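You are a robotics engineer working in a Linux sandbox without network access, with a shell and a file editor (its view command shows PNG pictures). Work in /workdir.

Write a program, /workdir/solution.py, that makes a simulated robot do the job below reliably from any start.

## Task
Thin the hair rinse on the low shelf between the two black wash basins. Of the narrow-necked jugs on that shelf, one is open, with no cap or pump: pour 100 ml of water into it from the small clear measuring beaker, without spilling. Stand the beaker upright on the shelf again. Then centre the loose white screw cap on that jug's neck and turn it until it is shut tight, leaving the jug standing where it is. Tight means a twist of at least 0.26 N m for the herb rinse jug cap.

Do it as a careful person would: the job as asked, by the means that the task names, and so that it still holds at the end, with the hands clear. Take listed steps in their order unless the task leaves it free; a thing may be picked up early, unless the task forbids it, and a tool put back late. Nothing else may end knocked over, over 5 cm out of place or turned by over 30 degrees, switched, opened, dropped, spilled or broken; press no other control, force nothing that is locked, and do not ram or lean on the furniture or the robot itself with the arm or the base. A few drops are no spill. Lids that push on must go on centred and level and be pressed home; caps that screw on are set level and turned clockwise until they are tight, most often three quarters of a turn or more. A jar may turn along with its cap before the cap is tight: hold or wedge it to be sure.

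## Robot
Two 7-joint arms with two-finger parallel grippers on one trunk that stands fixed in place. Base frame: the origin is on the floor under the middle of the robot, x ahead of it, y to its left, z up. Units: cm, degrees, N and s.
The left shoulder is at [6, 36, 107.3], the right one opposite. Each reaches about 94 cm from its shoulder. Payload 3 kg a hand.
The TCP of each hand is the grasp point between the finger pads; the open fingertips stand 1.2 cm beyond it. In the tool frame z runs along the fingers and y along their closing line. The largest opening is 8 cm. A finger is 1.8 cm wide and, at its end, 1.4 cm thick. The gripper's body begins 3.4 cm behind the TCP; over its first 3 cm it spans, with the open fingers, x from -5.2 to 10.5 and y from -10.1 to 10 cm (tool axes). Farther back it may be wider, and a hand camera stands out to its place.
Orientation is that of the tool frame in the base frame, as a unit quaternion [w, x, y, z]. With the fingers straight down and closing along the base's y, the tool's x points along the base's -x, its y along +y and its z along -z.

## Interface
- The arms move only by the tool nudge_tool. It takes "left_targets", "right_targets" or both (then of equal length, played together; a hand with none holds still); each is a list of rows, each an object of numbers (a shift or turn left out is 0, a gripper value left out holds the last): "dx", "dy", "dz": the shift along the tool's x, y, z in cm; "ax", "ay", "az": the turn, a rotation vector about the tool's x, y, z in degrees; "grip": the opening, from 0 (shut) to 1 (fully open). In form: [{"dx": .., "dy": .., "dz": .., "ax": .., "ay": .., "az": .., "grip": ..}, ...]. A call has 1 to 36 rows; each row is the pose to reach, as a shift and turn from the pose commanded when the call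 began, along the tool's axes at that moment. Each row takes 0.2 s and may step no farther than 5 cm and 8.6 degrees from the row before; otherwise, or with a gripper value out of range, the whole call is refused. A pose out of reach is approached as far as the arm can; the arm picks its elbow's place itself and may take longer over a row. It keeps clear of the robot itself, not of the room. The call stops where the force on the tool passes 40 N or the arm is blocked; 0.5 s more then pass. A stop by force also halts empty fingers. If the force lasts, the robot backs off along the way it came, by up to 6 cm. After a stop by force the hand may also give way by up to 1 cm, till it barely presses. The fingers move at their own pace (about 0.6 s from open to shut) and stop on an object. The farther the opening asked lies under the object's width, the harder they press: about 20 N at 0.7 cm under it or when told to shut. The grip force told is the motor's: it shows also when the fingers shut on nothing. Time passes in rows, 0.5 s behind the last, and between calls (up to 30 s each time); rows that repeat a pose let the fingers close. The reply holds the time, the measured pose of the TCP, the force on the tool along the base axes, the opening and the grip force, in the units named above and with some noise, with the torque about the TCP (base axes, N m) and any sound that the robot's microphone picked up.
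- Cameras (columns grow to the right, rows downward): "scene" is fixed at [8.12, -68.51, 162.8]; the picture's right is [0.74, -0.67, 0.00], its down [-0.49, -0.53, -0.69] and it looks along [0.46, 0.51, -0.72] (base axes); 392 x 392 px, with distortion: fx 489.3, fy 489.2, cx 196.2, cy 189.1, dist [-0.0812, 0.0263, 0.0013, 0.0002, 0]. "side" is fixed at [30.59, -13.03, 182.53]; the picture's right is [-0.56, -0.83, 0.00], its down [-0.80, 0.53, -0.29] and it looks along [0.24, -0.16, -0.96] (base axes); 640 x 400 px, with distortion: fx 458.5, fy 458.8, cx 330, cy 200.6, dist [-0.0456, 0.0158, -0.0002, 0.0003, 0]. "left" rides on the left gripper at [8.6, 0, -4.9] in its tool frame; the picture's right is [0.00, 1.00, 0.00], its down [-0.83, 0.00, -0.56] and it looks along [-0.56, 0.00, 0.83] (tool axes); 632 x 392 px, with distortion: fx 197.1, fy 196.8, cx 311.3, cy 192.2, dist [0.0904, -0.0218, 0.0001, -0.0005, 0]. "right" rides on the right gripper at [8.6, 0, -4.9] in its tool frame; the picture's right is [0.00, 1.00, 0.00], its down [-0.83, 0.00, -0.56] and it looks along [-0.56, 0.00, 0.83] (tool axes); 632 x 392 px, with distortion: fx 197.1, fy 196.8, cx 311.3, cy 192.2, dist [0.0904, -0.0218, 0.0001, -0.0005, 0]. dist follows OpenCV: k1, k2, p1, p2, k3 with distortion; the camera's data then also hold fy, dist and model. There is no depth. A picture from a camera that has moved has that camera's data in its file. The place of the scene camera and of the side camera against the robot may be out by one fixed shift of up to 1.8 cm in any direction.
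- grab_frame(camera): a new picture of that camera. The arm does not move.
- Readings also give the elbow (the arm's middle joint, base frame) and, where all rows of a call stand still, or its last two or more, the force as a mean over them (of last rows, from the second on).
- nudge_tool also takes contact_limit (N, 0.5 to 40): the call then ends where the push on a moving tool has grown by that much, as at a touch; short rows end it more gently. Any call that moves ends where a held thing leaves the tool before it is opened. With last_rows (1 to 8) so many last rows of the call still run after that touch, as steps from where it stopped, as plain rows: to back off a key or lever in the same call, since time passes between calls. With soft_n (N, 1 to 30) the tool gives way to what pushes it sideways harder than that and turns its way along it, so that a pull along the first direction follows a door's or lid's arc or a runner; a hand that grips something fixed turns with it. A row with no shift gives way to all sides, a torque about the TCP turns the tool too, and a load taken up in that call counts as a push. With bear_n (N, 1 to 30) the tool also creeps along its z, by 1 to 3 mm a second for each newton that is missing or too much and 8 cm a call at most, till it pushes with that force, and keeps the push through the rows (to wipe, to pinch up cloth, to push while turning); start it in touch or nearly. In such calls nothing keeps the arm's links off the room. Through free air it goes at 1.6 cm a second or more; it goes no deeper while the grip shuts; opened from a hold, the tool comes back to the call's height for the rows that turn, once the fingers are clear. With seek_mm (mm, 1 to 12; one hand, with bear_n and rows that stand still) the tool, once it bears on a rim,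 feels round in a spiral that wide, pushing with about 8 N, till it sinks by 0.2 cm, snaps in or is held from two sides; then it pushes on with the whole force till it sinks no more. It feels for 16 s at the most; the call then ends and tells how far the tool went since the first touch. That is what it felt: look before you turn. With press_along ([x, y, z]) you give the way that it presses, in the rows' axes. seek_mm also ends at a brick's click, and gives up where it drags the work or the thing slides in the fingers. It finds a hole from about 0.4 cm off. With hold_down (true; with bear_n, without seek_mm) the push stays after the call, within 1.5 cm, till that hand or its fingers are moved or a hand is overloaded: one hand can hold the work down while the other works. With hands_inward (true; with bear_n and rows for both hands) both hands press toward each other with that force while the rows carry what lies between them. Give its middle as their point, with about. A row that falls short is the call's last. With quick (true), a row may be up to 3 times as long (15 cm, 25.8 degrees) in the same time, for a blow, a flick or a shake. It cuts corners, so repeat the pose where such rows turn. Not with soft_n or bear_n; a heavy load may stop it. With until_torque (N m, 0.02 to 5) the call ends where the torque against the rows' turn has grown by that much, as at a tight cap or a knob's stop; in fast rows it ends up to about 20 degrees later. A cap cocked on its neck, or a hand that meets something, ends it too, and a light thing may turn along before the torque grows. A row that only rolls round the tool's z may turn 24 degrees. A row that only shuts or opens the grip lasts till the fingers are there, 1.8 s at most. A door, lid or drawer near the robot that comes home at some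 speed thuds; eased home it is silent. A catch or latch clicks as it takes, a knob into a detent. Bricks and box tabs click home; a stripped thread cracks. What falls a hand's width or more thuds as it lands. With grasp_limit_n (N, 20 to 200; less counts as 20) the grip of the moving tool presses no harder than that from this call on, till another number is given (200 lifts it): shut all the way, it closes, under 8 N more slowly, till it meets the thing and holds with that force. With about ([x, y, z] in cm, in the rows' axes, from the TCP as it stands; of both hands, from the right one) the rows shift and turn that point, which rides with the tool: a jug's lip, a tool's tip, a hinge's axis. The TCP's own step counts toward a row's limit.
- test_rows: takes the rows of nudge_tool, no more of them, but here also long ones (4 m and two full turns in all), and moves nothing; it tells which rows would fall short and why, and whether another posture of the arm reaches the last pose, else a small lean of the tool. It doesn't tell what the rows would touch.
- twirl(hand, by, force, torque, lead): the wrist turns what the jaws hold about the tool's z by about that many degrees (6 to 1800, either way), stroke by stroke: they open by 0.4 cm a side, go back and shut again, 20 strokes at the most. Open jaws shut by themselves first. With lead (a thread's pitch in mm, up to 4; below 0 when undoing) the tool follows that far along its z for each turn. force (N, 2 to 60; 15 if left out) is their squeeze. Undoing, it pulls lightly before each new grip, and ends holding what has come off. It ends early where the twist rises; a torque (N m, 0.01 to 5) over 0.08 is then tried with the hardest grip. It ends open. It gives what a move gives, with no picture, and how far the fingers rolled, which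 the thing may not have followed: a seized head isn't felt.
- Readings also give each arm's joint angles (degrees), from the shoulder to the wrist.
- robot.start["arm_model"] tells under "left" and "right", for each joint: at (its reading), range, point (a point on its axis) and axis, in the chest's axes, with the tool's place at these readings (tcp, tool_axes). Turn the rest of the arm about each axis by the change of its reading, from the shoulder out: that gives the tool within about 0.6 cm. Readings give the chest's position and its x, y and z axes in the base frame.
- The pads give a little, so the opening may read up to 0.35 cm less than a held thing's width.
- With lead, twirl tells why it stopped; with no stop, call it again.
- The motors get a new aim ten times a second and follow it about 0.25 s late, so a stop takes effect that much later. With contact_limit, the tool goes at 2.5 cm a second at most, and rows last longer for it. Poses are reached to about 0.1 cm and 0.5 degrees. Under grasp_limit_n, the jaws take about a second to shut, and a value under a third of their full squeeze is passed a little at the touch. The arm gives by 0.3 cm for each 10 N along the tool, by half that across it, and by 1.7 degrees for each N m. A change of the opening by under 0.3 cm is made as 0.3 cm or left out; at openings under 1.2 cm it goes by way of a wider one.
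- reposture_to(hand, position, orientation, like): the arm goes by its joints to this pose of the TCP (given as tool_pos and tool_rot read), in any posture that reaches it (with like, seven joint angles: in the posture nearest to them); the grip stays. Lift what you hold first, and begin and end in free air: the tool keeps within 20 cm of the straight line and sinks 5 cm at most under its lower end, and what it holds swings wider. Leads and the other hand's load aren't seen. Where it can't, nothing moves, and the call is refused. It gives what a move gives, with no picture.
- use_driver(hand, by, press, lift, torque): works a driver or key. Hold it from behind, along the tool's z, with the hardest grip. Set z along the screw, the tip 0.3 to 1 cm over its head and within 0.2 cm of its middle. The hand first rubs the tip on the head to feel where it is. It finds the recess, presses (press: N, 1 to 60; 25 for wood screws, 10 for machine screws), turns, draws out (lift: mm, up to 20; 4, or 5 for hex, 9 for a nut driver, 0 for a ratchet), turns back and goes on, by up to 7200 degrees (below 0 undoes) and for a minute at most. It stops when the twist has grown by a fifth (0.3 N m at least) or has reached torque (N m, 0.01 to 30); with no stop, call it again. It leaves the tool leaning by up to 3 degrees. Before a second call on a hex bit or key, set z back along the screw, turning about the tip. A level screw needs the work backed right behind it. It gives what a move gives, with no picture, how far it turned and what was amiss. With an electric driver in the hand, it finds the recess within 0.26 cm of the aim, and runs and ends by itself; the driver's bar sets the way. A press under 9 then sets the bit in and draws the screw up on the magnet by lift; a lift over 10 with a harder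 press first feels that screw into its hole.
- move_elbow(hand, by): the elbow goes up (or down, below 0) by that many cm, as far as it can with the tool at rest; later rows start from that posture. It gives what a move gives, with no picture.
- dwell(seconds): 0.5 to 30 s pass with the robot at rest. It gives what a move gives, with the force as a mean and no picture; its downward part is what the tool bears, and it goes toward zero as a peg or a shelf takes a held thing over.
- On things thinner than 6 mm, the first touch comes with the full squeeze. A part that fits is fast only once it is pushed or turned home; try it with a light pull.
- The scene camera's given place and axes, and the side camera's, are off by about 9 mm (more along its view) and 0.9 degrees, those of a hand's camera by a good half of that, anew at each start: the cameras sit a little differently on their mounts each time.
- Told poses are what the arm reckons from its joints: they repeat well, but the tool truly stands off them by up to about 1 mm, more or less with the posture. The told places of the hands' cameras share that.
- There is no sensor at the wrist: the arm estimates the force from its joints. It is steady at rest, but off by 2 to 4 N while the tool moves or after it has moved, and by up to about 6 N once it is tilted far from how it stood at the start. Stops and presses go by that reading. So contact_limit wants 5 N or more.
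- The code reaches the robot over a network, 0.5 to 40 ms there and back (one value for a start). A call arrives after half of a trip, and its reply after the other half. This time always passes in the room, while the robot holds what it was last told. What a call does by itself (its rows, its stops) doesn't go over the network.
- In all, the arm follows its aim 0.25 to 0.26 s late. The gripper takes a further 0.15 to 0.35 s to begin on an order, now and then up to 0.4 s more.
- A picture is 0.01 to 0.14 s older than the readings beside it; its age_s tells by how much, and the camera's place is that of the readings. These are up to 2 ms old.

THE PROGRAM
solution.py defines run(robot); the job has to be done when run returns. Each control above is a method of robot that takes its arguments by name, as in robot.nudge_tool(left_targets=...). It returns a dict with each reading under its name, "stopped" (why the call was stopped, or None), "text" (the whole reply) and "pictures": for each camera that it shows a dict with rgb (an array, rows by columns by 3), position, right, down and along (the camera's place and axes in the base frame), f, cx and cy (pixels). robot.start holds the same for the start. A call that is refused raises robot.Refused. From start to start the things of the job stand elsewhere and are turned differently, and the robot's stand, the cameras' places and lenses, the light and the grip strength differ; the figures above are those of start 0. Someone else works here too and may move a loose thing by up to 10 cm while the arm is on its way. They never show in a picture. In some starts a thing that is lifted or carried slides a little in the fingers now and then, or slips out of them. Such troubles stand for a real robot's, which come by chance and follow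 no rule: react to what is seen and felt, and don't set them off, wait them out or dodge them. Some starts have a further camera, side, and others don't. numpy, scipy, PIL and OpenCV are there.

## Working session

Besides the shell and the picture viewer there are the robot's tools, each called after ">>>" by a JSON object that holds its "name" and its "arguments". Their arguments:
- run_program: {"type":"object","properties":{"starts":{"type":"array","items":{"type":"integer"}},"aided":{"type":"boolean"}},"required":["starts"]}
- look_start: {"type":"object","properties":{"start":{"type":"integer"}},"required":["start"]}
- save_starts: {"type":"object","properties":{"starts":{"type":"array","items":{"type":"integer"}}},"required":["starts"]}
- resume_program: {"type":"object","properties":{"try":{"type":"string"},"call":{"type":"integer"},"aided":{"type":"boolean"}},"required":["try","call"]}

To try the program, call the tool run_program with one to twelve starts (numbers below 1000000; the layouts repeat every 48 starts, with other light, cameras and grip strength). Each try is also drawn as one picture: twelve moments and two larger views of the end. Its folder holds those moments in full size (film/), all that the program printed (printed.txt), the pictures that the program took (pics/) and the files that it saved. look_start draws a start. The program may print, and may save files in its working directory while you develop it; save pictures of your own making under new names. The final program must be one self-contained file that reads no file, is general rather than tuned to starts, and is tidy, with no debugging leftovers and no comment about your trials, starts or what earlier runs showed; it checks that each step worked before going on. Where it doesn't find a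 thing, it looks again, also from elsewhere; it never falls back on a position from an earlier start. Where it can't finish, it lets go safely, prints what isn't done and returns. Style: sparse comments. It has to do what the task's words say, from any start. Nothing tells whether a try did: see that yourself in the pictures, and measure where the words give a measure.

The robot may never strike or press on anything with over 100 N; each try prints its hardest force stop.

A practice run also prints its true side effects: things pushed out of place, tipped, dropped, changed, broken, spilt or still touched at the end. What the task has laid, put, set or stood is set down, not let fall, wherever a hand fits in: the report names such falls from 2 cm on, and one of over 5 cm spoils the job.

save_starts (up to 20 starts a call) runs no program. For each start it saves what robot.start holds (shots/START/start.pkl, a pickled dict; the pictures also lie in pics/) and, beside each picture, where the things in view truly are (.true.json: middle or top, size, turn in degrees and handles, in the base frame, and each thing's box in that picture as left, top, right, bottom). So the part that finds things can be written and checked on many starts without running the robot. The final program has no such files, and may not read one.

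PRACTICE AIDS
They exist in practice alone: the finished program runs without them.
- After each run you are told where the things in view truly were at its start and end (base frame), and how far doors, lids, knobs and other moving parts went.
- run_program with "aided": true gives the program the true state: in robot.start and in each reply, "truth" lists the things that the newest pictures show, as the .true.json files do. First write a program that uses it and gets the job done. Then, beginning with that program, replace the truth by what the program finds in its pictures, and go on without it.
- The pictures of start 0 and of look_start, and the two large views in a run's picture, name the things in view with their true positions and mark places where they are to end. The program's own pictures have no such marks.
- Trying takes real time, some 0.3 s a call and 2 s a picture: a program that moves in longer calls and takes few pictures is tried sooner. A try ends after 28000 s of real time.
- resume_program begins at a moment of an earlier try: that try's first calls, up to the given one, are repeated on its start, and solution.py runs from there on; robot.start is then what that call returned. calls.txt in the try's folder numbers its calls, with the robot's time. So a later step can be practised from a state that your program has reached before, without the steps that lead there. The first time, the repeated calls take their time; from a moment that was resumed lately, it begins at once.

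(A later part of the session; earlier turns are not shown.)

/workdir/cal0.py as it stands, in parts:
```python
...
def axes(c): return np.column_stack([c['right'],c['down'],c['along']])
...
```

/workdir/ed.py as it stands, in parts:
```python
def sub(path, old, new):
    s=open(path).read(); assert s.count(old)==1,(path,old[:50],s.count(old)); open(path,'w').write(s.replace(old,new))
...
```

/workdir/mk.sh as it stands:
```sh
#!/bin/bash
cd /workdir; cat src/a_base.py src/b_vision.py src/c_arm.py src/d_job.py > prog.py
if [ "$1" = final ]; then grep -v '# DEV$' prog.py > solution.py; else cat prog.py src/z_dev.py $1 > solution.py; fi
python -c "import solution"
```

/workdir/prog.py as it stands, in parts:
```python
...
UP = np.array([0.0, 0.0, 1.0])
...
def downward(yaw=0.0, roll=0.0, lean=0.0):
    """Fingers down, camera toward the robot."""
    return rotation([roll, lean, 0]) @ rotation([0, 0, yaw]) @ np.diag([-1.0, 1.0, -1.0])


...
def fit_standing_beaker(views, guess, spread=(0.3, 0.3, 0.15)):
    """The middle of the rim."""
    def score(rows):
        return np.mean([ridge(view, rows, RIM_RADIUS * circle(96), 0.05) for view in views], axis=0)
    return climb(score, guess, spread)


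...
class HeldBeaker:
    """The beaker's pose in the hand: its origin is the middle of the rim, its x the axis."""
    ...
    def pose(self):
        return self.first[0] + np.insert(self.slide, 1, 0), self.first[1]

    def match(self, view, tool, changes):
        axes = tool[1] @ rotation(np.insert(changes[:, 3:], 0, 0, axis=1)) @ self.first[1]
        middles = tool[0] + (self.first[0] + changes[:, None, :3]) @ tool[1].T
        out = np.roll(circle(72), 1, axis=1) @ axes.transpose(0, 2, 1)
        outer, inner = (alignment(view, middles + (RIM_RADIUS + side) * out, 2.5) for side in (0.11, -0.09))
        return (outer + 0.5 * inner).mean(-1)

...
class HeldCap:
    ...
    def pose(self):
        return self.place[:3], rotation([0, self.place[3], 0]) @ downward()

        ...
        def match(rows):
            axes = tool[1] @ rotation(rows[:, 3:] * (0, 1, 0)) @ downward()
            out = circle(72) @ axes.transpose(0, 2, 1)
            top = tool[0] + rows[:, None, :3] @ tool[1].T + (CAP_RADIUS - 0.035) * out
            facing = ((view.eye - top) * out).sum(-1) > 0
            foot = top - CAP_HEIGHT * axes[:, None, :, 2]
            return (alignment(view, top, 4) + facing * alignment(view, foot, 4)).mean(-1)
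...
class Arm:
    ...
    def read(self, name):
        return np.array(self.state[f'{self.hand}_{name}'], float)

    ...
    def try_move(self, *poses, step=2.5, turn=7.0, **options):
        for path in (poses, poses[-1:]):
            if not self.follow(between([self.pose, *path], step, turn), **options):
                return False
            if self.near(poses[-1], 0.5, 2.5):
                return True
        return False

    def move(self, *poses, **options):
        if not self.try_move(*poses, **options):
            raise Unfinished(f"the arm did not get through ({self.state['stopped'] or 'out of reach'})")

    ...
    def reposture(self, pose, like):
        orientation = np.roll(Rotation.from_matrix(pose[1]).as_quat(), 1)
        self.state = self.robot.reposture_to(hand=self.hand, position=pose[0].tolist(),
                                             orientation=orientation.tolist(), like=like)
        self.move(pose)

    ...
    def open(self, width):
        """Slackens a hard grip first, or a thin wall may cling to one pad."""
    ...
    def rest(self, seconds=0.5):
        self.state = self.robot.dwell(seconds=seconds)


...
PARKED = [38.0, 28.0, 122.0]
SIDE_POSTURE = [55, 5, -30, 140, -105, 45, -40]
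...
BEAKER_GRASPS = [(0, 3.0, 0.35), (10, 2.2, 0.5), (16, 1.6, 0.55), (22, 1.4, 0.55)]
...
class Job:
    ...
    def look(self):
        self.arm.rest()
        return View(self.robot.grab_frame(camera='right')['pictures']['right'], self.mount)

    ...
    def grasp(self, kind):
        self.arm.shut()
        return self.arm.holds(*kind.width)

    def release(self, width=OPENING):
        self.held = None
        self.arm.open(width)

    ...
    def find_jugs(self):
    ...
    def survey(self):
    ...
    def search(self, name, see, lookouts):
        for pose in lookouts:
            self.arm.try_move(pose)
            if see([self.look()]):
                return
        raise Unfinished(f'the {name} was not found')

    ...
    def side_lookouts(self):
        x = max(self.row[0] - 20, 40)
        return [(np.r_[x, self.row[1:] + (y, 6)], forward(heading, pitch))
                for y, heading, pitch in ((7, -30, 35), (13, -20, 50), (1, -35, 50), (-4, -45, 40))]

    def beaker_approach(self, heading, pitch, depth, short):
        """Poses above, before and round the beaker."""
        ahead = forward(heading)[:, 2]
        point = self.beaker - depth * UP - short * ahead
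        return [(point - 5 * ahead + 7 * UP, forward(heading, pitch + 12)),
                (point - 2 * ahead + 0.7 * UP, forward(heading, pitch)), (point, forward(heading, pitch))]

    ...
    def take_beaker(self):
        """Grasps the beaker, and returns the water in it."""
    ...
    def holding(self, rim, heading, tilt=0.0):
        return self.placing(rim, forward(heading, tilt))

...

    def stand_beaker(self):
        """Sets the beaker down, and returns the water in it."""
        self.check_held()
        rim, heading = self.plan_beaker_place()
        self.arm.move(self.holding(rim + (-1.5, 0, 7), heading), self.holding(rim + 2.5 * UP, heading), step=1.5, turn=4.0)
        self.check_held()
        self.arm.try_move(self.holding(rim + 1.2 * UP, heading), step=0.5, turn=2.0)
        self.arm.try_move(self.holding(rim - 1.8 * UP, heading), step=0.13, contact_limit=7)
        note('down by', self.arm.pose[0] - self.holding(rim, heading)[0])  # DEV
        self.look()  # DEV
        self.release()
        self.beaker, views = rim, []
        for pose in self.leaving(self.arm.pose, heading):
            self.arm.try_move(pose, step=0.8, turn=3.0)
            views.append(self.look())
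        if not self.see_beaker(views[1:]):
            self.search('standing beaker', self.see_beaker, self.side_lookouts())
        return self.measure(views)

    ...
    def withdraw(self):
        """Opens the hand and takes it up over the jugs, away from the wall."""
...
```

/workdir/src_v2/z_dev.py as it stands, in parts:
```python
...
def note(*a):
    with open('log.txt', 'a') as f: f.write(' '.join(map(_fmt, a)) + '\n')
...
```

```bash
cd /workdir && cp -r src src_v3 && cat > x_rel.py <<'E'

def run(robot):
    arm = Arm(robot, 'right')
    def tr(tag):
        arm.rest()
        r = robot.grab_frame(camera='right')
        b = [t for t in r['truth'] if t['name'] == 'measuring beaker'][0]
        print(tag, b['centre'], b['yaw'], b.get('tilt'), 'hand', arm.read('tool_pos'), 'w', arm.read('width'), 'F', arm.read('ft_force'))
        return np.array(b['centre'])
    tr('held')
    arm.open(8.0)
    b = tr('open')
    p, R = arm.pose
    side = np.sign((b - p) @ R[:, 1]) * R[:, 1]
    arm.try_move((p - 0.3 * UP, R), (p - 1.0 * UP + 0.3 * side, R), step=0.15)
    tr('down')
    arm.try_move((p - 1.0 * UP + 0.8 * side, R), step=0.15)
    tr('side')
    p, R = arm.pose
    arm.try_move((p - 2.2 * R[:, 2], R), step=0.8)
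    tr('back')
E
./mk.sh x_rel.py
```

```text
(no output)
```

>>> {"name": "resume_program", "arguments": {"try": "053_start114", "call": 70, "aided": true}}

```text
start 114: the program ran to its end; ended at 112 s after 15 calls; force stops 0; side effects: none; picture: runs/054_start114/film.png
truly, at the start (base frame, cm): measuring beaker middle [59.5, -20.2, 70.5], turned -126.0 degrees; herb rinse jug middle [72.4, -30.8, 78.9], turned -94.0 degrees; shampoo shelf top [68.0, -27.0, 65.5], turned -90.0 degrees; shampoo pump middle [75.2, -6.2, 100.0], slid to -0.0 (shut 0.0, open 1.8); yellow scrub sponge middle [80.5, -27.8, 124.8]; left bowl tap knob middle [72.5, 12.2, 93.0], turned to 0.0 degrees (shut 0.0, open 90.0); detangler jug cap middle [72.5, -18.8, 91.7], turned -98.0 degrees
truly, at the end (base frame, cm): measuring beaker middle [57.6, -12.1, 70.5], turned -118.0 degrees; herb rinse jug middle [72.4, -30.8, 78.9], turned -94.0 degrees; shampoo shelf top [68.0, -27.0, 65.5], turned -90.0 degrees; drain hair strainer middle [57.3, -3.7, 67.2], turned -90.0 degrees; herb rinse jug cap middle [58.0, -29.0, 66.4], turned -90.0 degrees; detangler jug middle [72.4, -18.9, 78.9], turned -98.0 degrees; shampoo pump jug middle [76.8, -5.0, 81.1], turned -52.0 degrees; detangler jug cap middle [72.5, -18.8, 91.7], turned -98.0 degrees; frosted mixing jar middle [58.8, -46.5, 76.5], turned -90.0 degrees; left spray head middle [57.3, 23.1, 68.8], turned -90.0 degrees; shampoo pump middle [75.2, -6.2, 100.0], slid to -0.0 (shut 0.0, open 1.8); blue shampoo jug middle [72.4, -42.5, 78.9], turned -94.0 degrees; left bowl tap knob middle [72.5, 12.2, 93.0], turned to 0.0 degrees (shut 0.0, open 90.0); blue shampoo jug cap middle [72.5, -42.4,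 91.7], turned -94.0 degrees
truly, parts that move: shampoo pump slides from 0 (shut) to 18 (open) mm: -0 at the start, -0 to -0 on the way, -0 at the end; left bowl tap knob turns from 0 (shut) to 90 (open) degrees: 0 at the start, 0 to 0 on the way, 0 at the end
held [58.0, -12.8, 70.5] -110.0 0 hand [ 57.64 -12.83  72.28] w 6.13 F [0.4 4.  4.9]
open [57.5, -12.0, 70.5] -119.0 1 hand [ 57.62 -12.81  72.29] w 7.99 F [0.1 3.7 4.6]
down [57.6, -12.1, 70.5] -118.0 0 hand [ 57.65 -12.53  71.21] w 7.99 F [0.7 2.6 3.8]
side [57.6, -12.1, 70.5] -118.0 0 hand [ 57.63 -12.05  71.31] w 7.99 F [0.6 2.  3.6]
back [57.6, -12.1, 70.5] -118.0 0 hand [ 55.37 -11.99  71.35] w 7.99 F [1.7 2.9 3.1]
```

```bash
cd /workdir && cat > x_rel.py <<'E'

def run(robot):
    arm = Arm(robot, 'right')
    def tr(tag):
        arm.rest()
        r = robot.grab_frame(camera='right')
        b = [t for t in r['truth'] if t['name'] == 'measuring beaker'][0]
        print(tag, b['centre'], b['yaw'], b.get('tilt'), 'hand', arm.read('tool_pos'), 'w', arm.read('width'), 'F', arm.read('ft_force'))
        return np.array(b['centre'])
    tr('held')
    arm.open(8.0)
    b = tr('open')
    p, R = arm.pose
    side = np.sign((b - p) @ R[:, 1]) * R[:, 1]
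    arm.try_move((p + 0.8 * side, R), step=0.15)
    tr('side only')
    arm.try_move((p + 0.8 * side - 1.5 * R[:, 2] + 0.3 * UP, R), step=0.8)
    tr('back')
    arm.try_move((p + 0.8 * side - 1.5 * R[:, 2] - 0.5 * UP, R), step=0.15)
    tr('down .5')
    arm.try_move((p + 1.3 * side - 1.5 * R[:, 2] - 0.5 * UP, R), step=0.15)
    tr('side')
    arm.try_move((p + 1.3 * side - 1.5 * R[:, 2] - 1.0 * UP, R), step=0.15)
    tr('down 1')
    arm.try_move((p + 1.8 * side - 1.5 * R[:, 2] - 1.0 * UP, R), step=0.15)
    tr('side')
E
./mk.sh x_rel.py
```

```text
(no output)
```

>>> {"name": "resume_program", "arguments": {"try": "053_start114", "call": 70, "aided": true}}

```text
start 114: the program ran to its end; ended at 118 s after 24 calls; force stops 0; side effects: developer beaker is still touched; picture: runs/055_start114/film.png
truly, at the start (base frame, cm): measuring beaker middle [59.5, -20.2, 70.5], turned -126.0 degrees; herb rinse jug middle [72.4, -30.8, 78.9], turned -94.0 degrees; shampoo shelf top [68.0, -27.0, 65.5], turned -90.0 degrees; shampoo pump middle [75.2, -6.2, 100.0], slid to -0.0 (shut 0.0, open 1.8); yellow scrub sponge middle [80.5, -27.8, 124.8]; left bowl tap knob middle [72.5, 12.2, 93.0], turned to 0.0 degrees (shut 0.0, open 90.0); detangler jug cap middle [72.5, -18.8, 91.7], turned -98.0 degrees
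truly, at the end (base frame, cm): measuring beaker middle [55.8, -10.9, 70.5], turned -123.0 degrees; herb rinse jug middle [72.4, -30.8, 78.9], turned -94.0 degrees; shampoo shelf top [68.0, -27.0, 65.5], turned -90.0 degrees; drain hair strainer middle [57.3, -3.7, 67.2], turned -90.0 degrees; herb rinse jug cap middle [58.0, -29.0, 66.4], turned -90.0 degrees; detangler jug middle [72.4, -18.9, 78.9], turned -98.0 degrees; shampoo pump jug middle [76.8, -5.0, 81.1], turned -52.0 degrees; detangler jug cap middle [72.5, -18.8, 91.7], turned -98.0 degrees; left spray head middle [57.3, 23.1, 68.8], turned -90.0 degrees; shampoo pump middle [75.2, -6.2, 100.0], slid to -0.0 (shut 0.0, open 1.8); left bowl tap knob middle [72.5, 12.2, 93.0], turned to 0.0 degrees (shut 0.0, open 90.0); frosted mixing jar middle [58.8, -46.5, 76.5], turned -90.0 degrees; blue shampoo jug middle [72.4, -42.5, 78.9], turned -94.0 degrees; blue shampoo jug cap middle [72.5, -42.4, 91.7], turned -94.0 degrees
truly, parts that move: shampoo pump slides from 0 (shut) to 18 (open) mm: -0 at the start, -0 to -0 on the way, -0 at the end; left bowl tap knob turns from 0 (shut) to 90 (open) degrees: 0 at the start, 0 to 0 on the way, 0 at the end
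held [58.0, -12.8, 70.5] -110.0 0 hand [ 57.64 -12.83  72.28] w 6.13 F [0.4 4.  4.9]
open [57.5, -12.0, 70.5] -119.0 1 hand [ 57.62 -12.81  72.29] w 7.99 F [0.1 3.7 4.6]
side only [57.5, -11.3, 70.6] -121.0 1 hand [ 57.68 -12.04  72.29] w 7.99 F [0.8 3.2 4.4]
back [55.9, -11.1, 70.6] -120.0 2 hand [ 56.09 -11.97  72.53] w 7.99 F [0.7 2.2 2.5]
down .5 [55.9, -11.2, 70.5] -117.0 1 hand [ 56.14 -12.04  71.8 ] w 7.99 F [-0.2  3.   3.5]
side [55.8, -11.0, 70.5] -122.0 0 hand [ 56.11 -11.51  71.74] w 7.99 F [0.9 1.9 3.8]
down 1 [55.8, -11.0, 70.5] -122.0 0 hand [ 56.1  -11.49  71.26] w 7.99 F [1.8 2.5 4.5]
side [55.8, -10.9, 70.5] -123.0 0 hand [ 56.16 -10.97  71.28] w 7.99 F [2.3 1.5 4.6]
```

```bash
cd /workdir && cat > t41.py <<'E'
import glob,re,sys
import numpy as np
R=[]
for d in sorted(glob.glob('runs/0*')):
    try: L=open(d+'/log.txt').read().split('\n')
    except Exception: continue
    if d[5:8]<'020': continue
    head=None; hold=[]; 
    for l in L:
        if l.startswith('plan ('): head=float(l.split(')')[1].split()[0]); pitch=l.split(')')[0]
        m=re.match(r'\s+\[(\d+) (\w+) t=([\d.]+) w=([\d.]+) g=([\d.]+).*?B\[([-\d.]+),([-\d.]+),([-\d.]+)\]/([-\d]+)/(\w+)',l)
        if not m or head is None: continue
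        w,g,p,yaw=float(m[4]),float(m[5]),np.array([float(m[i]) for i in (6,7,8)]),int(m[9])
        if 5.5<w<7 and g>5: hold.append((w,g,p,yaw-head))
        elif hold:
            R.append((hold[0][3],hold[0][0],np.linalg.norm(p[:2]-hold[-1][2][:2]),hold[0][1],len(hold))); hold=[]
R=np.array(R)
for N in range(10,34,2):
    z=np.exp(1j*np.radians(R[:,0])*N); print(N,round(abs(((R[:,1]-R[:,1].mean())*z).mean())/R[:,1].std(),2),end='; ')
print()
N=int(sys.argv[1])
for r in sorted(R.tolist(),key=lambda r:r[0]%(360/N)): print('%.1f w%.2f mv%.1f g%.0f n%d'%(r[0]%(360/N),*r[1:]),'<<<' if r[2]>.5 and r[4]>4 else '')
E
python t41.py 20
```

```text
10 0.7; 12 0.13; 14 0.24; 16 0.21; 18 0.22; 20 0.27; 22 0.12; 24 0.22; 26 0.1; 28 0.09; 30 0.28; 32 0.14; 
0.0 w6.41 mv0.1 g20 n4 
0.0 w6.14 mv0.2 g44 n11 
0.0 w6.14 mv0.3 g44 n11 
0.0 w6.39 mv0.3 g39 n10 
0.0 w6.17 mv0.1 g41 n16 
0.0 w6.11 mv0.1 g42 n16 
0.0 w6.11 mv0.0 g42 n16 
0.0 w6.17 mv0.0 g42 n9 
0.0 w6.32 mv0.0 g42 n9 
0.0 w6.14 mv0.0 g39 n9 
1.0 w6.18 mv1.7 g26 n2 
1.0 w6.17 mv0.0 g28 n10 
1.0 w6.17 mv0.0 g26 n9 
2.0 w6.44 mv0.9 g33 n10 <<<
2.0 w6.20 mv0.1 g26 n17 
2.0 w6.44 mv0.5 g33 n9 
2.0 w6.44 mv0.1 g22 n9 
2.0 w6.44 mv0.1 g29 n9 
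2.0 w6.44 mv0.1 g23 n9 
2.0 w6.19 mv0.2 g28 n9 
3.0 w6.43 mv0.1 g20 n17 
3.0 w6.21 mv0.6 g36 n2 
4.0 w6.44 mv0.9 g20 n11 <<<
4.0 w6.44 mv0.0 g25 n16 
4.0 w6.23 mv0.0 g27 n9 
4.0 w6.44 mv1.3 g26 n9 <<<
4.0 w6.43 mv1.4 g22 n9 <<<
4.0 w6.38 mv0.1 g36 n9 
4.0 w6.43 mv0.8 g23 n9 <<<
6.0 w6.40 mv1.2 g24 n16 <<<
6.0 w6.42 mv0.7 g24 n9 <<<
7.0 w6.38 mv0.1 g41 n16 
7.0 w6.40 mv0.1 g28 n9 
8.0 w6.38 mv0.9 g30 n10 <<<
8.0 w6.35 mv0.1 g32 n11 
8.0 w6.32 mv0.2 g33 n9 
8.0 w6.34 mv0.3 g39 n9 
9.0 w6.36 mv0.1 g21 n10 
9.0 w6.37 mv0.1 g26 n16 
9.0 w6.37 mv0.1 g23 n16 
9.0 w6.34 mv1.0 g34 n2 
9.0 w6.37 mv0.0 g23 n9 
9.0 w6.35 mv0.0 g25 n9 
9.0 w6.34 mv0.1 g36 n9 
10.0 w6.31 mv0.1 g37 n10 
10.0 w6.33 mv0.2 g31 n16 
10.0 w6.31 mv0.1 g42 n16 
10.0 w6.31 mv0.0 g42 n9 
10.0 w6.32 mv2.8 g34 n9 <<<
10.0 w6.31 mv0.0 g42 n9 
11.0 w6.37 mv0.0 g44 n16 
11.0 w6.32 mv0.0 g37 n9 
11.0 w6.34 mv0.0 g22 n9 
13.0 w6.41 mv0.0 g44 n9 
14.0 w6.43 mv0.9 g28 n10 <<<
14.0 w6.37 mv0.7 g38 n10 <<<
14.0 w6.22 mv0.1 g22 n9 
15.0 w6.43 mv0.2 g33 n11 
15.0 w6.41 mv1.6 g38 n10 <<<
15.0 w6.42 mv1.3 g41 n9 <<<
15.0 w6.44 mv0.1 g22 n9 
16.0 w6.43 mv0.1 g31 n17 
17.0 w6.17 mv0.1 g44 n10 
17.0 w6.16 mv0.0 g36 n16 
```

```bash
cd /workdir && python t41.py 10 | tail -n +2 | paste - - - | column -t -s$'\t'; sed -n '/def take_beaker/,/def carrying/p' src/d_job.py
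```

```text
    def take_beaker(self):
        """Grasps the beaker, and returns the water in it."""
        for _ in range(6):
            self.search('beaker', self.see_beaker, self.side_lookouts())
            plan, planned = self.plan_beaker_grasp(), self.beaker
            self.arm.move(self.beaker_approach(*plan)[0])
            views = [self.look()]
            if not self.see_beaker(views) or np.linalg.norm(self.beaker - planned) > 1:
                continue
            above, before, around = self.beaker_approach(*plan)
            if self.arm.try_move(before, around, step=1.0, turn=3.0):
                views.append(self.look())
                rim, score = fit_standing_beaker(views[1:], self.beaker)
                water = self.measure(views) if score > 0.45 and np.linalg.norm(rim - self.beaker) < 0.5 else None
                if water and self.grasp(HeldBeaker):
                    view, self.heading = self.look(), plan[0]
                    self.beaker[:2] = fit_standing_beaker([view], self.beaker)[0][:2]
                    self.held = HeldBeaker(view, self.arm.pose, self.beaker, self.heading)
                    return water
                self.release()
            self.arm.move(before, above, step=1.0, turn=3.0)
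        raise Unfinished('the beaker could not be measured and picked up')

    def holding(self, rim, heading, tilt=0.0):
        return self.placing(rim, forward(heading, tilt))

    def pouring(self, tilt, back=0.0, up=0.0):
        """The lip over the neck, high enough for the beaker's wall to clear it."""
        lip = (self.neck - 0.5 * forward(POUR_HEADING)[:, 2]
               + (-back, 0, up + 0.65 + 1.5 * np.tan(np.radians(min(86 - tilt, 58)))))
        return self.holding(lip - BORE_TOP * forward(POUR_HEADING, tilt)[:, 2], POUR_HEADING, tilt)

    def carrying(self):bash: column: command not found
```

```bash
cd /workdir && python t41.py 10 | tail -n +2 | paste - - -
```

```text
0.0 w6.14 mv0.2 g44 n11 	0.0 w6.14 mv0.3 g44 n11 	0.0 w6.17 mv0.1 g41 n16 
0.0 w6.11 mv0.1 g42 n16 	0.0 w6.11 mv0.0 g42 n16 	0.0 w6.17 mv0.0 g42 n9 
0.0 w6.32 mv0.0 g42 n9 	0.0 w6.14 mv0.0 g39 n9 	1.0 w6.18 mv1.7 g26 n2 
1.0 w6.17 mv0.0 g28 n10 	1.0 w6.17 mv0.0 g26 n9 	2.0 w6.20 mv0.1 g26 n17 
2.0 w6.19 mv0.2 g28 n9 	3.0 w6.21 mv0.6 g36 n2 	4.0 w6.23 mv0.0 g27 n9 
8.0 w6.32 mv0.2 g33 n9 	8.0 w6.34 mv0.3 g39 n9 	9.0 w6.37 mv0.1 g26 n16 
9.0 w6.35 mv0.0 g25 n9 	9.0 w6.34 mv0.1 g36 n9 	11.0 w6.37 mv0.0 g44 n16 
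13.0 w6.41 mv0.0 g44 n9 	14.0 w6.43 mv0.9 g28 n10 <<<	14.0 w6.37 mv0.7 g38 n10 <<<
15.0 w6.43 mv0.2 g33 n11 	15.0 w6.41 mv1.6 g38 n10 <<<	15.0 w6.42 mv1.3 g41 n9 <<<
15.0 w6.44 mv0.1 g22 n9 	16.0 w6.43 mv0.1 g31 n17 	18.0 w6.41 mv0.1 g20 n4 
18.0 w6.39 mv0.3 g39 n10 	20.0 w6.44 mv0.9 g33 n10 <<<	20.0 w6.44 mv0.5 g33 n9 
20.0 w6.44 mv0.1 g22 n9 	20.0 w6.44 mv0.1 g29 n9 	20.0 w6.44 mv0.1 g23 n9 
21.0 w6.43 mv0.1 g20 n17 	22.0 w6.44 mv0.9 g20 n11 <<<	22.0 w6.44 mv0.0 g25 n16 
22.0 w6.44 mv1.3 g26 n9 <<<	22.0 w6.43 mv1.4 g22 n9 <<<	22.0 w6.38 mv0.1 g36 n9 
22.0 w6.43 mv0.8 g23 n9 <<<	24.0 w6.40 mv1.2 g24 n16 <<<	24.0 w6.42 mv0.7 g24 n9 <<<
25.0 w6.38 mv0.1 g41 n16 	25.0 w6.40 mv0.1 g28 n9 	26.0 w6.38 mv0.9 g30 n10 <<<
26.0 w6.35 mv0.1 g32 n11 	27.0 w6.36 mv0.1 g21 n10 	27.0 w6.37 mv0.1 g23 n16 
27.0 w6.34 mv1.0 g34 n2 	27.0 w6.37 mv0.0 g23 n9 	28.0 w6.31 mv0.1 g37 n10 
28.0 w6.33 mv0.2 g31 n16 	28.0 w6.31 mv0.1 g42 n16 	28.0 w6.31 mv0.0 g42 n9 
28.0 w6.32 mv2.8 g34 n9 <<<	28.0 w6.31 mv0.0 g42 n9 	29.0 w6.32 mv0.0 g37 n9 
29.0 w6.34 mv0.0 g22 n9 	32.0 w6.22 mv0.1 g22 n9 	35.0 w6.17 mv0.1 g44 n10 
35.0 w6.16 mv0.0 g36 n16 		
```

```bash
cd /workdir && cat ed.py && python - <<'E'
from ed import *
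sub(D,'''    def stand_beaker(self):
''','''    def free_beaker(self):
        """A pad may cling to the thin wall and draw the beaker aside. Wiped down the wall, it comes off."""
        self.release()
        for _ in range(4):
            view, (point, axes) = self.look(), self.arm.pose
            rim, score = max((fit_standing_beaker([view], self.beaker + side * axes[:, 1]) for side in (-0.8, 0, 0.8)),
                             key=lambda fit: fit[1])
            aside = (rim - point) @ axes[:, 1] * axes[:, 1]
            note('free', rim, score, aside)  # DEV
            self.beaker[:2] = rim[:2]
            if np.linalg.norm(aside) < 0.35:
                return
            self.arm.try_move(*((point + share * aside - down * UP, axes) for share, down in ((0, 0.3), (0.4, 0.8), (1, 0.8))),
                              step=0.15, contact_limit=10)

    def stand_beaker(self):
''')
sub(D,'''        self.look()  # DEV
        self.release()
        self.beaker, views = rim, []
''','''        self.beaker, views = rim, []
        self.free_beaker()
''')
E
cat > x_cyc.py <<'E'

def _truth(job):
    r = job.robot.grab_frame(camera='right')
    return [t for t in r['truth'] if t['name'] == 'measuring beaker'][0]

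def run(robot):
    job = Job(robot)
    job.arm  # right
    idle = Arm(robot, 'left')
    idle.try_move((np.array(PARKED), idle.pose[1]))
    job.find_jugs(); job.survey()
    job.arm.move((job.row + (-14, 0, 14), downward()))
    job.arm.reposture(job.side_lookouts()[0], SIDE_POSTURE)
    rng = np.random.default_rng(int(job.beaker[1] * -100))
    job.take_beaker()
    job.arm.move(job.holding(job.beaker + 2 * UP, job.heading), step=0.4)
    job.stand_beaker()
    for k in range(14):
        yaw = _truth(job)['yaw']
        want = rng.uniform(13, 29)
        h = -25 + (yaw - want + 25) % 36
        plan = (h, *BEAKER_GRASPS[0])
        above, before, around = job.beaker_approach(*plan)
        job.arm.move(above)
        job.arm.move(before, around, step=1.0, turn=3.0)
        if not job.grasp(HeldBeaker):
            print('no grasp'); break
        view, job.heading = job.look(), h
        job.beaker[:2] = fit_standing_beaker([view], job.beaker)[0][:2]
        job.held = HeldBeaker(view, job.arm.pose, job.beaker, h)
        note('CYCLE', k, want, h, job.arm.read('width'))
        try:
            job.arm.move(job.holding(job.beaker + 2 * UP, h), step=0.4)
            job.arm.move(job.holding(job.beaker + (-1.5, 0, 7), h), job.holding(job.beaker + (-2.5, 0, 12), h, 38),
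                         job.holding(job.beaker + (-1.5, 0, 7), h), step=1.5, turn=4.0)
            job.stand_beaker()
        except Slipped:
            print('slipped'); job.withdraw()
            job.search('beaker', job.see_beaker, job.side_lookouts())
        except Unfinished as e:
            print(e); break
E
./mk.sh x_cyc.py
for f in runs/05[013]*/nudges.txt; do python - $f <<'E'
import sys,re,numpy as np
L=[(np.linalg.norm(eval(re.search(r'F=(\[[^\]]*\])',l)[1])),l) for l in open(sys.argv[1])]
m=max(L); print(sys.argv[1][5:18],round(m[0],1),m[1][:40],re.search(r'F=(\[[^\]]*\])',m[1])[1])
E
done
```

```text
def sub(path, old, new):
    s=open(path).read(); assert s.count(old)==1,(path,old[:50],s.count(old)); open(path,'w').write(s.replace(old,new))
def cut(path, start, end, new):
    s=open(path).read(); a=s.index(start); b=s.index(end,a) if end else len(s); open(path,'w').write(s[:a]+new+s[b:])
A,B,C,D,Z='src/a_base.py','src/b_vision.py','src/c_arm.py','src/d_job.py','src/z_dev.py'
050_start13/n 22.5 281.6 turn_cap<tighten n=6 grip=None p=[ [-7.0, 0.6, 21.4]
050_start17/n 23.5 194.2 turn_cap<tighten n=6 grip=None p=[ [-5.9, 1.9, 22.7]
050_start23/n 21.9 192.8 turn_cap<tighten n=6 grip=None p=[ [-6.3, 0.3, 21.0]
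050_start79/n 19.7 256.0 turn_cap<tighten n=6 grip=None p=[ [-4.8, -0.5, 19.1]
050_start87/n 23.9 192.8 turn_cap<tighten n=6 grip=None p=[ [-7.0, -2.5, 22.7]
050_start90/n 23.5 195.5 turn_cap<tighten n=6 grip=None p=[ [-6.2, 0.1, 22.7]
050_start94/n 23.6 197.5 turn_cap<tighten n=6 grip=None p=[ [-8.4, -1.0, 22.0]
050_start95/n 25.0 196.9 turn_cap<tighten n=6 grip=None p=[ [-7.6, -3.4, 23.6]
050_start96/n 21.9 194.0 turn_cap<tighten n=6 grip=None p=[ [-4.9, -2.0, 21.3]
050_start97/n 22.3 197.5 turn_cap<tighten n=6 grip=None p=[ [-5.1, -1.6, 21.6]
050_start98/n 18.8 189.5 turn_cap<tighten n=6 grip=None p=[ [-5.1, -1.9, 18.0]
050_start99/n 22.5 192.8 turn_cap<tighten n=6 grip=None p=[ [-7.6, -1.6, 21.1]
051_start122/ 22.7 263.0 turn_cap<tighten n=6 grip=None p=[ [-4.6, -3.4, 22.0]
051_start123/ 23.1 198.9 turn_cap<tighten n=6 grip=None p=[ [-4.5, -0.2, 22.7]
051_start124/ 23.2 196.7 turn_cap<tighten n=6 grip=None p=[ [-6.3, -0.6, 22.3]
051_start125/ 21.1 195.3 turn_cap<tighten n=6 grip=None p=[ [-7.1, -2.2, 19.8]
051_start126/ 20.5 192.2 turn_cap<tighten n=6 grip=None p=[ [-6.0, -6.0, 18.7]
051_start127/ 22.2 197.4 turn_cap<tighten n=6 grip=None p=[ [-6.2, -0.7, 21.3]
051_start128/ 23.7 197.9 turn_cap<tighten n=6 grip=None p=[ [-5.4, -3.4, 22.8]
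051_start129/ 19.3 198.5 turn_cap<tighten n=13 grip=None p= [1.5, -0.7, 19.2]
051_start130/ 25.4 218.9 turn_cap<tighten n=6 grip=None p=[ [-8.9, -1.3, 23.8]
051_start131/ 17.1 190.2 turn_cap<tighten n=6 grip=None p=[ [-5.0, -0.8, 16.3]
051_start132/ 23.5 193.3 turn_cap<tighten n=6 grip=None p=[ [-6.4, 0.8, 22.6]
051_start133/ 20.6 192.9 turn_cap<tighten n=6 grip=None p=[ [-4.6, 0.6, 20.1]
053_start114/ 6.3 100.7 shut<open n=3 grip=0.0 p=[57.62, - [0.3, 4.0, 4.9]
053_start115/ 23.9 196.3 turn_cap<tighten n=6 grip=None p=[ [-6.6, -1.0, 23.0]
053_start95/n 23.5 197.7 turn_cap<tighten n=6 grip=None p=[ [-6.9, -2.3, 22.3]
```

>>> {"name": "run_program", "arguments": {"starts": [114,96,90,126], "aided": true}}

```text
start 114: the program ran to its end; ended at 93 s after 71 calls; force stops 1, the hardest at 40 N; side effects: developer beaker is still touched; picture: runs/056_start114/film.png
truly, at the start (base frame, cm): measuring beaker middle [59.5, -20.2, 70.5], turned -126.0 degrees; herb rinse jug middle [72.4, -30.8, 78.9], turned -94.0 degrees; shampoo shelf top [68.0, -27.0, 65.5], turned -90.0 degrees; shampoo pump middle [75.2, -6.2, 100.0], slid to -0.0 (shut 0.0, open 1.8); yellow scrub sponge middle [80.5, -27.8, 124.8]; left bowl tap knob middle [72.5, 12.2, 93.0], turned to 0.0 degrees (shut 0.0, open 90.0); detangler jug cap middle [72.5, -18.8, 91.7], turned -98.0 degrees
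truly, at the end (base frame, cm): measuring beaker middle [52.9, -11.9, 82.9], turned -115.0 degrees; herb rinse jug middle [72.4, -30.8, 78.9], turned -94.0 degrees; shampoo shelf top [68.0, -27.0, 65.5], turned -90.0 degrees; drain hair strainer middle [57.3, -3.7, 67.2], turned -90.0 degrees; detangler jug middle [72.4, -18.9, 78.9], turned -98.0 degrees; detangler jug cap middle [72.5, -18.8, 91.7], turned -98.0 degrees; herb rinse jug cap middle [58.0, -29.0, 66.4], turned -90.0 degrees; shampoo pump jug middle [76.8, -5.0, 81.1], turned -52.0 degrees; shampoo pump middle [75.2, -6.2, 100.0], slid to -0.0 (shut 0.0, open 1.8); left bowl tap knob middle [72.5, 12.2, 93.0], turned to 0.0 degrees (shut 0.0, open 90.0); frosted mixing jar middle [58.8, -46.5, 76.5], turned -90.0 degrees; blue shampoo jug cap middle [72.5, -42.4, 91.7], turned -94.0 degrees; blue shampoo jug middle [72.4, -42.5, 78.9], turned -94.0 degrees; left spray head middle [57.3, 23.1, 68.8], turned -90.0 degrees
truly, parts that move: shampoo pump slides from 0 (shut) to 18 (open) mm: -0 at the start, -0 to -0 on the way, -0 at the end; left bowl tap knob turns from 0 (shut) to 90 (open) degrees: 0 at the start, 0 to 0 on the way, 0 at the end
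the arm did not get through (stopped in row 17 (right hand): the force on the tool passed its limit at 40 N (the readings are from after the stop); the commanded pose is now the measured one)

start 96: the program ran to its end; ended at 456 s after 355 calls; force stops 1, the hardest at 40 N; side effects: developer beaker is still touched; picture: runs/056_start96/film.png
truly, at the start (base frame, cm): measuring beaker middle [51.5, -20.0, 70.5], turned -178.0 degrees; herb rinse jug middle [66.6, -30.8, 78.9], turned -94.0 degrees; shampoo shelf top [63.0, -27.0, 65.5], turned -90.0 degrees; shampoo pump middle [69.4, -6.2, 100.0], slid to -0.0 (shut 0.0, open 1.8); left bowl tap knob middle [67.5, 12.2, 93.0], turned to 0.0 degrees (shut 0.0, open 90.0); detangler jug cap middle [66.7, -18.8, 91.7], turned -98.0 degrees; yellow scrub sponge middle [75.5, -27.8, 124.8]; blue shampoo jug cap middle [66.7, -42.4, 91.7], turned -94.0 degrees
truly, at the end (base frame, cm): measuring beaker middle [47.3, -11.8, 83.0], turned -146.0 degrees; herb rinse jug middle [66.6, -30.8, 78.9], turned -94.0 degrees; shampoo shelf top [63.0, -27.0, 65.5], turned -90.0 degrees; drain hair strainer middle [51.5, -3.7, 67.2], turned -90.0 degrees; detangler jug middle [66.6, -18.9, 78.9], turned -98.0 degrees; detangler jug cap middle [66.7, -18.8, 91.7], turned -98.0 degrees; shampoo pump jug middle [71.0, -5.0, 81.1], turned -52.0 degrees; herb rinse jug cap middle [53.0, -29.0, 66.4], turned -90.0 degrees; shampoo pump middle [69.4, -6.2, 100.0], slid to -0.0 (shut 0.0, open 1.8); left bowl tap knob middle [67.5, 12.2, 93.0], turned to 0.0 degrees (shut 0.0, open 90.0); frosted mixing jar middle [53.0, -46.5, 76.5], turned -90.0 degrees; blue shampoo jug cap middle [66.7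, -42.4, 91.7], turned -94.0 degrees; blue shampoo jug middle [66.6, -42.5, 78.9], turned -94.0 degrees; left spray head middle [52.3, 23.1, 68.8], turned -90.0 degrees
truly, parts that move: shampoo pump slides from 0 (shut) to 18 (open) mm: -0 at the start, -0 to -0 on the way, -0 at the end; left bowl tap knob turns from 0 (shut) to 90 (open) degrees: 0 at the start, 0 to 0 on the way, 0 at the end
the arm did not get through (stopped in row 17 (right hand): the force on the tool passed its limit at 40 N (the readings are from after the stop); the commanded pose is now the measured one)

start 90: the program ran to its end; ended at 159 s after 123 calls; force stops 1, the hardest at 40 N; side effects: developer beaker is still touched; picture: runs/056_start90/film.png
truly, at the start (base frame, cm): measuring beaker middle [58.6, -21.0, 70.5], turned 67.0 degrees; herb rinse jug middle [72.4, -30.8, 78.9], turned -94.0 degrees; shampoo shelf top [68.0, -27.0, 65.5], turned -90.0 degrees; shampoo pump middle [75.2, -6.2, 100.0], slid to -0.0 (shut 0.0, open 1.8); yellow scrub sponge middle [80.5, -27.8, 124.8]; left bowl tap knob middle [72.5, 12.2, 93.0], turned to 0.0 degrees (shut 0.0, open 90.0); blue shampoo jug cap middle [72.5, -42.4, 91.7], turned -94.0 degrees; detangler jug cap middle [72.5, -18.8, 91.7], turned -98.0 degrees
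truly, at the end (base frame, cm): measuring beaker middle [52.9, -11.9, 83.2], turned 96.0 degrees; herb rinse jug middle [72.4, -30.8, 78.9], turned -94.0 degrees; shampoo shelf top [68.0, -27.0, 65.5], turned -90.0 degrees; drain hair strainer middle [57.3, -3.7, 67.2], turned -90.0 degrees; detangler jug middle [72.4, -18.9, 78.9], turned -98.0 degrees; detangler jug cap middle [72.5, -18.8, 91.7], turned -98.0 degrees; herb rinse jug cap middle [58.0, -29.0, 66.4], turned -90.0 degrees; shampoo pump jug middle [76.8, -4.9, 81.1], turned -52.0 degrees; shampoo pump middle [75.2, -6.2, 100.0], slid to -0.0 (shut 0.0, open 1.8); left bowl tap knob middle [72.5, 12.2, 93.0], turned to 0.0 degrees (shut 0.0, open 90.0); frosted mixing jar middle [58.8, -46.5, 76.5], turned -90.0 degrees; blue shampoo jug cap middle [72.5, -42.4, 91.7], turned -94.0 degrees; blue shampoo jug middle [72.4, -42.5, 78.9], turned -94.0 degrees; left spray head middle [57.3, 23.1, 68.8], turned -90.0 degrees
truly, parts that move: shampoo pump slides from 0 (shut) to 18 (open) mm: -0 at the start, -0 to -0 on the way, -0 at the end; left bowl tap knob turns from 0 (shut) to 90 (open) degrees: 0 at the start, 0 to 0 on the way, 0 at the end
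the arm did not get through (stopped in row 17 (right hand): the force on the tool passed its limit at 40 N (the readings are from after the stop); the commanded pose is now the measured one)

start 126: the program ran to its end; ended at 218 s after 170 calls; force stops 1, the hardest at 40 N; side effects: developer beaker is still touched; picture: runs/056_start126/film.png
truly, at the start (base frame, cm): measuring beaker middle [56.8, -14.1, 70.5], turned 12.0 degrees; herb rinse jug middle [72.4, -30.8, 78.9], turned -94.0 degrees; shampoo shelf top [68.0, -27.0, 65.5], turned -90.0 degrees; shampoo pump middle [75.2, -6.2, 100.0], slid to -0.0 (shut 0.0, open 1.8); left bowl tap knob middle [72.5, 12.2, 93.0], turned to 0.0 degrees (shut 0.0, open 90.0); detangler jug cap middle [72.5, -18.8, 91.7], turned -98.0 degrees; yellow scrub sponge middle [80.5, -27.8, 124.8]; blue shampoo jug cap middle [72.5, -42.4, 91.7], turned -94.0 degrees
truly, at the end (base frame, cm): measuring beaker middle [54.0, -12.4, 80.4], turned 38.0 degrees; herb rinse jug middle [72.4, -30.8, 78.9], turned -94.0 degrees; shampoo shelf top [68.0, -27.0, 65.5], turned -90.0 degrees; drain hair strainer middle [57.3, -3.7, 67.2], turned -90.0 degrees; detangler jug middle [72.4, -18.9, 78.9], turned -98.0 degrees; detangler jug cap middle [72.5, -18.8, 91.7], turned -98.0 degrees; herb rinse jug cap middle [58.0, -29.0, 66.4], turned -90.0 degrees; shampoo pump jug middle [76.8, -5.0, 81.1], turned -52.0 degrees; shampoo pump middle [75.2, -6.2, 100.0], slid to -0.0 (shut 0.0, open 1.8); left bowl tap knob middle [72.5, 12.2, 93.0], turned to 0.0 degrees (shut 0.0, open 90.0); frosted mixing jar middle [58.8, -46.5, 76.5], turned -90.0 degrees; blue shampoo jug middle [72.4, -42.5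, 78.9], turned -94.0 degrees; blue shampoo jug cap middle [72.5, -42.4, 91.7], turned -94.0 degrees; left spray head middle [57.3, 23.1, 68.8], turned -90.0 degrees
truly, parts that move: shampoo pump slides from 0 (shut) to 18 (open) mm: -0 at the start, -0 to -0 on the way, -0 at the end; left bowl tap knob turns from 0 (shut) to 90 (open) degrees: 0 at the start, 0 to 0 on the way, 0 at the end
the arm did not get through (stopped in row 12 (right hand): the force on the tool passed its limit at 40 N (the readings are from after the stop); the commanded pose is now the measured one)
```

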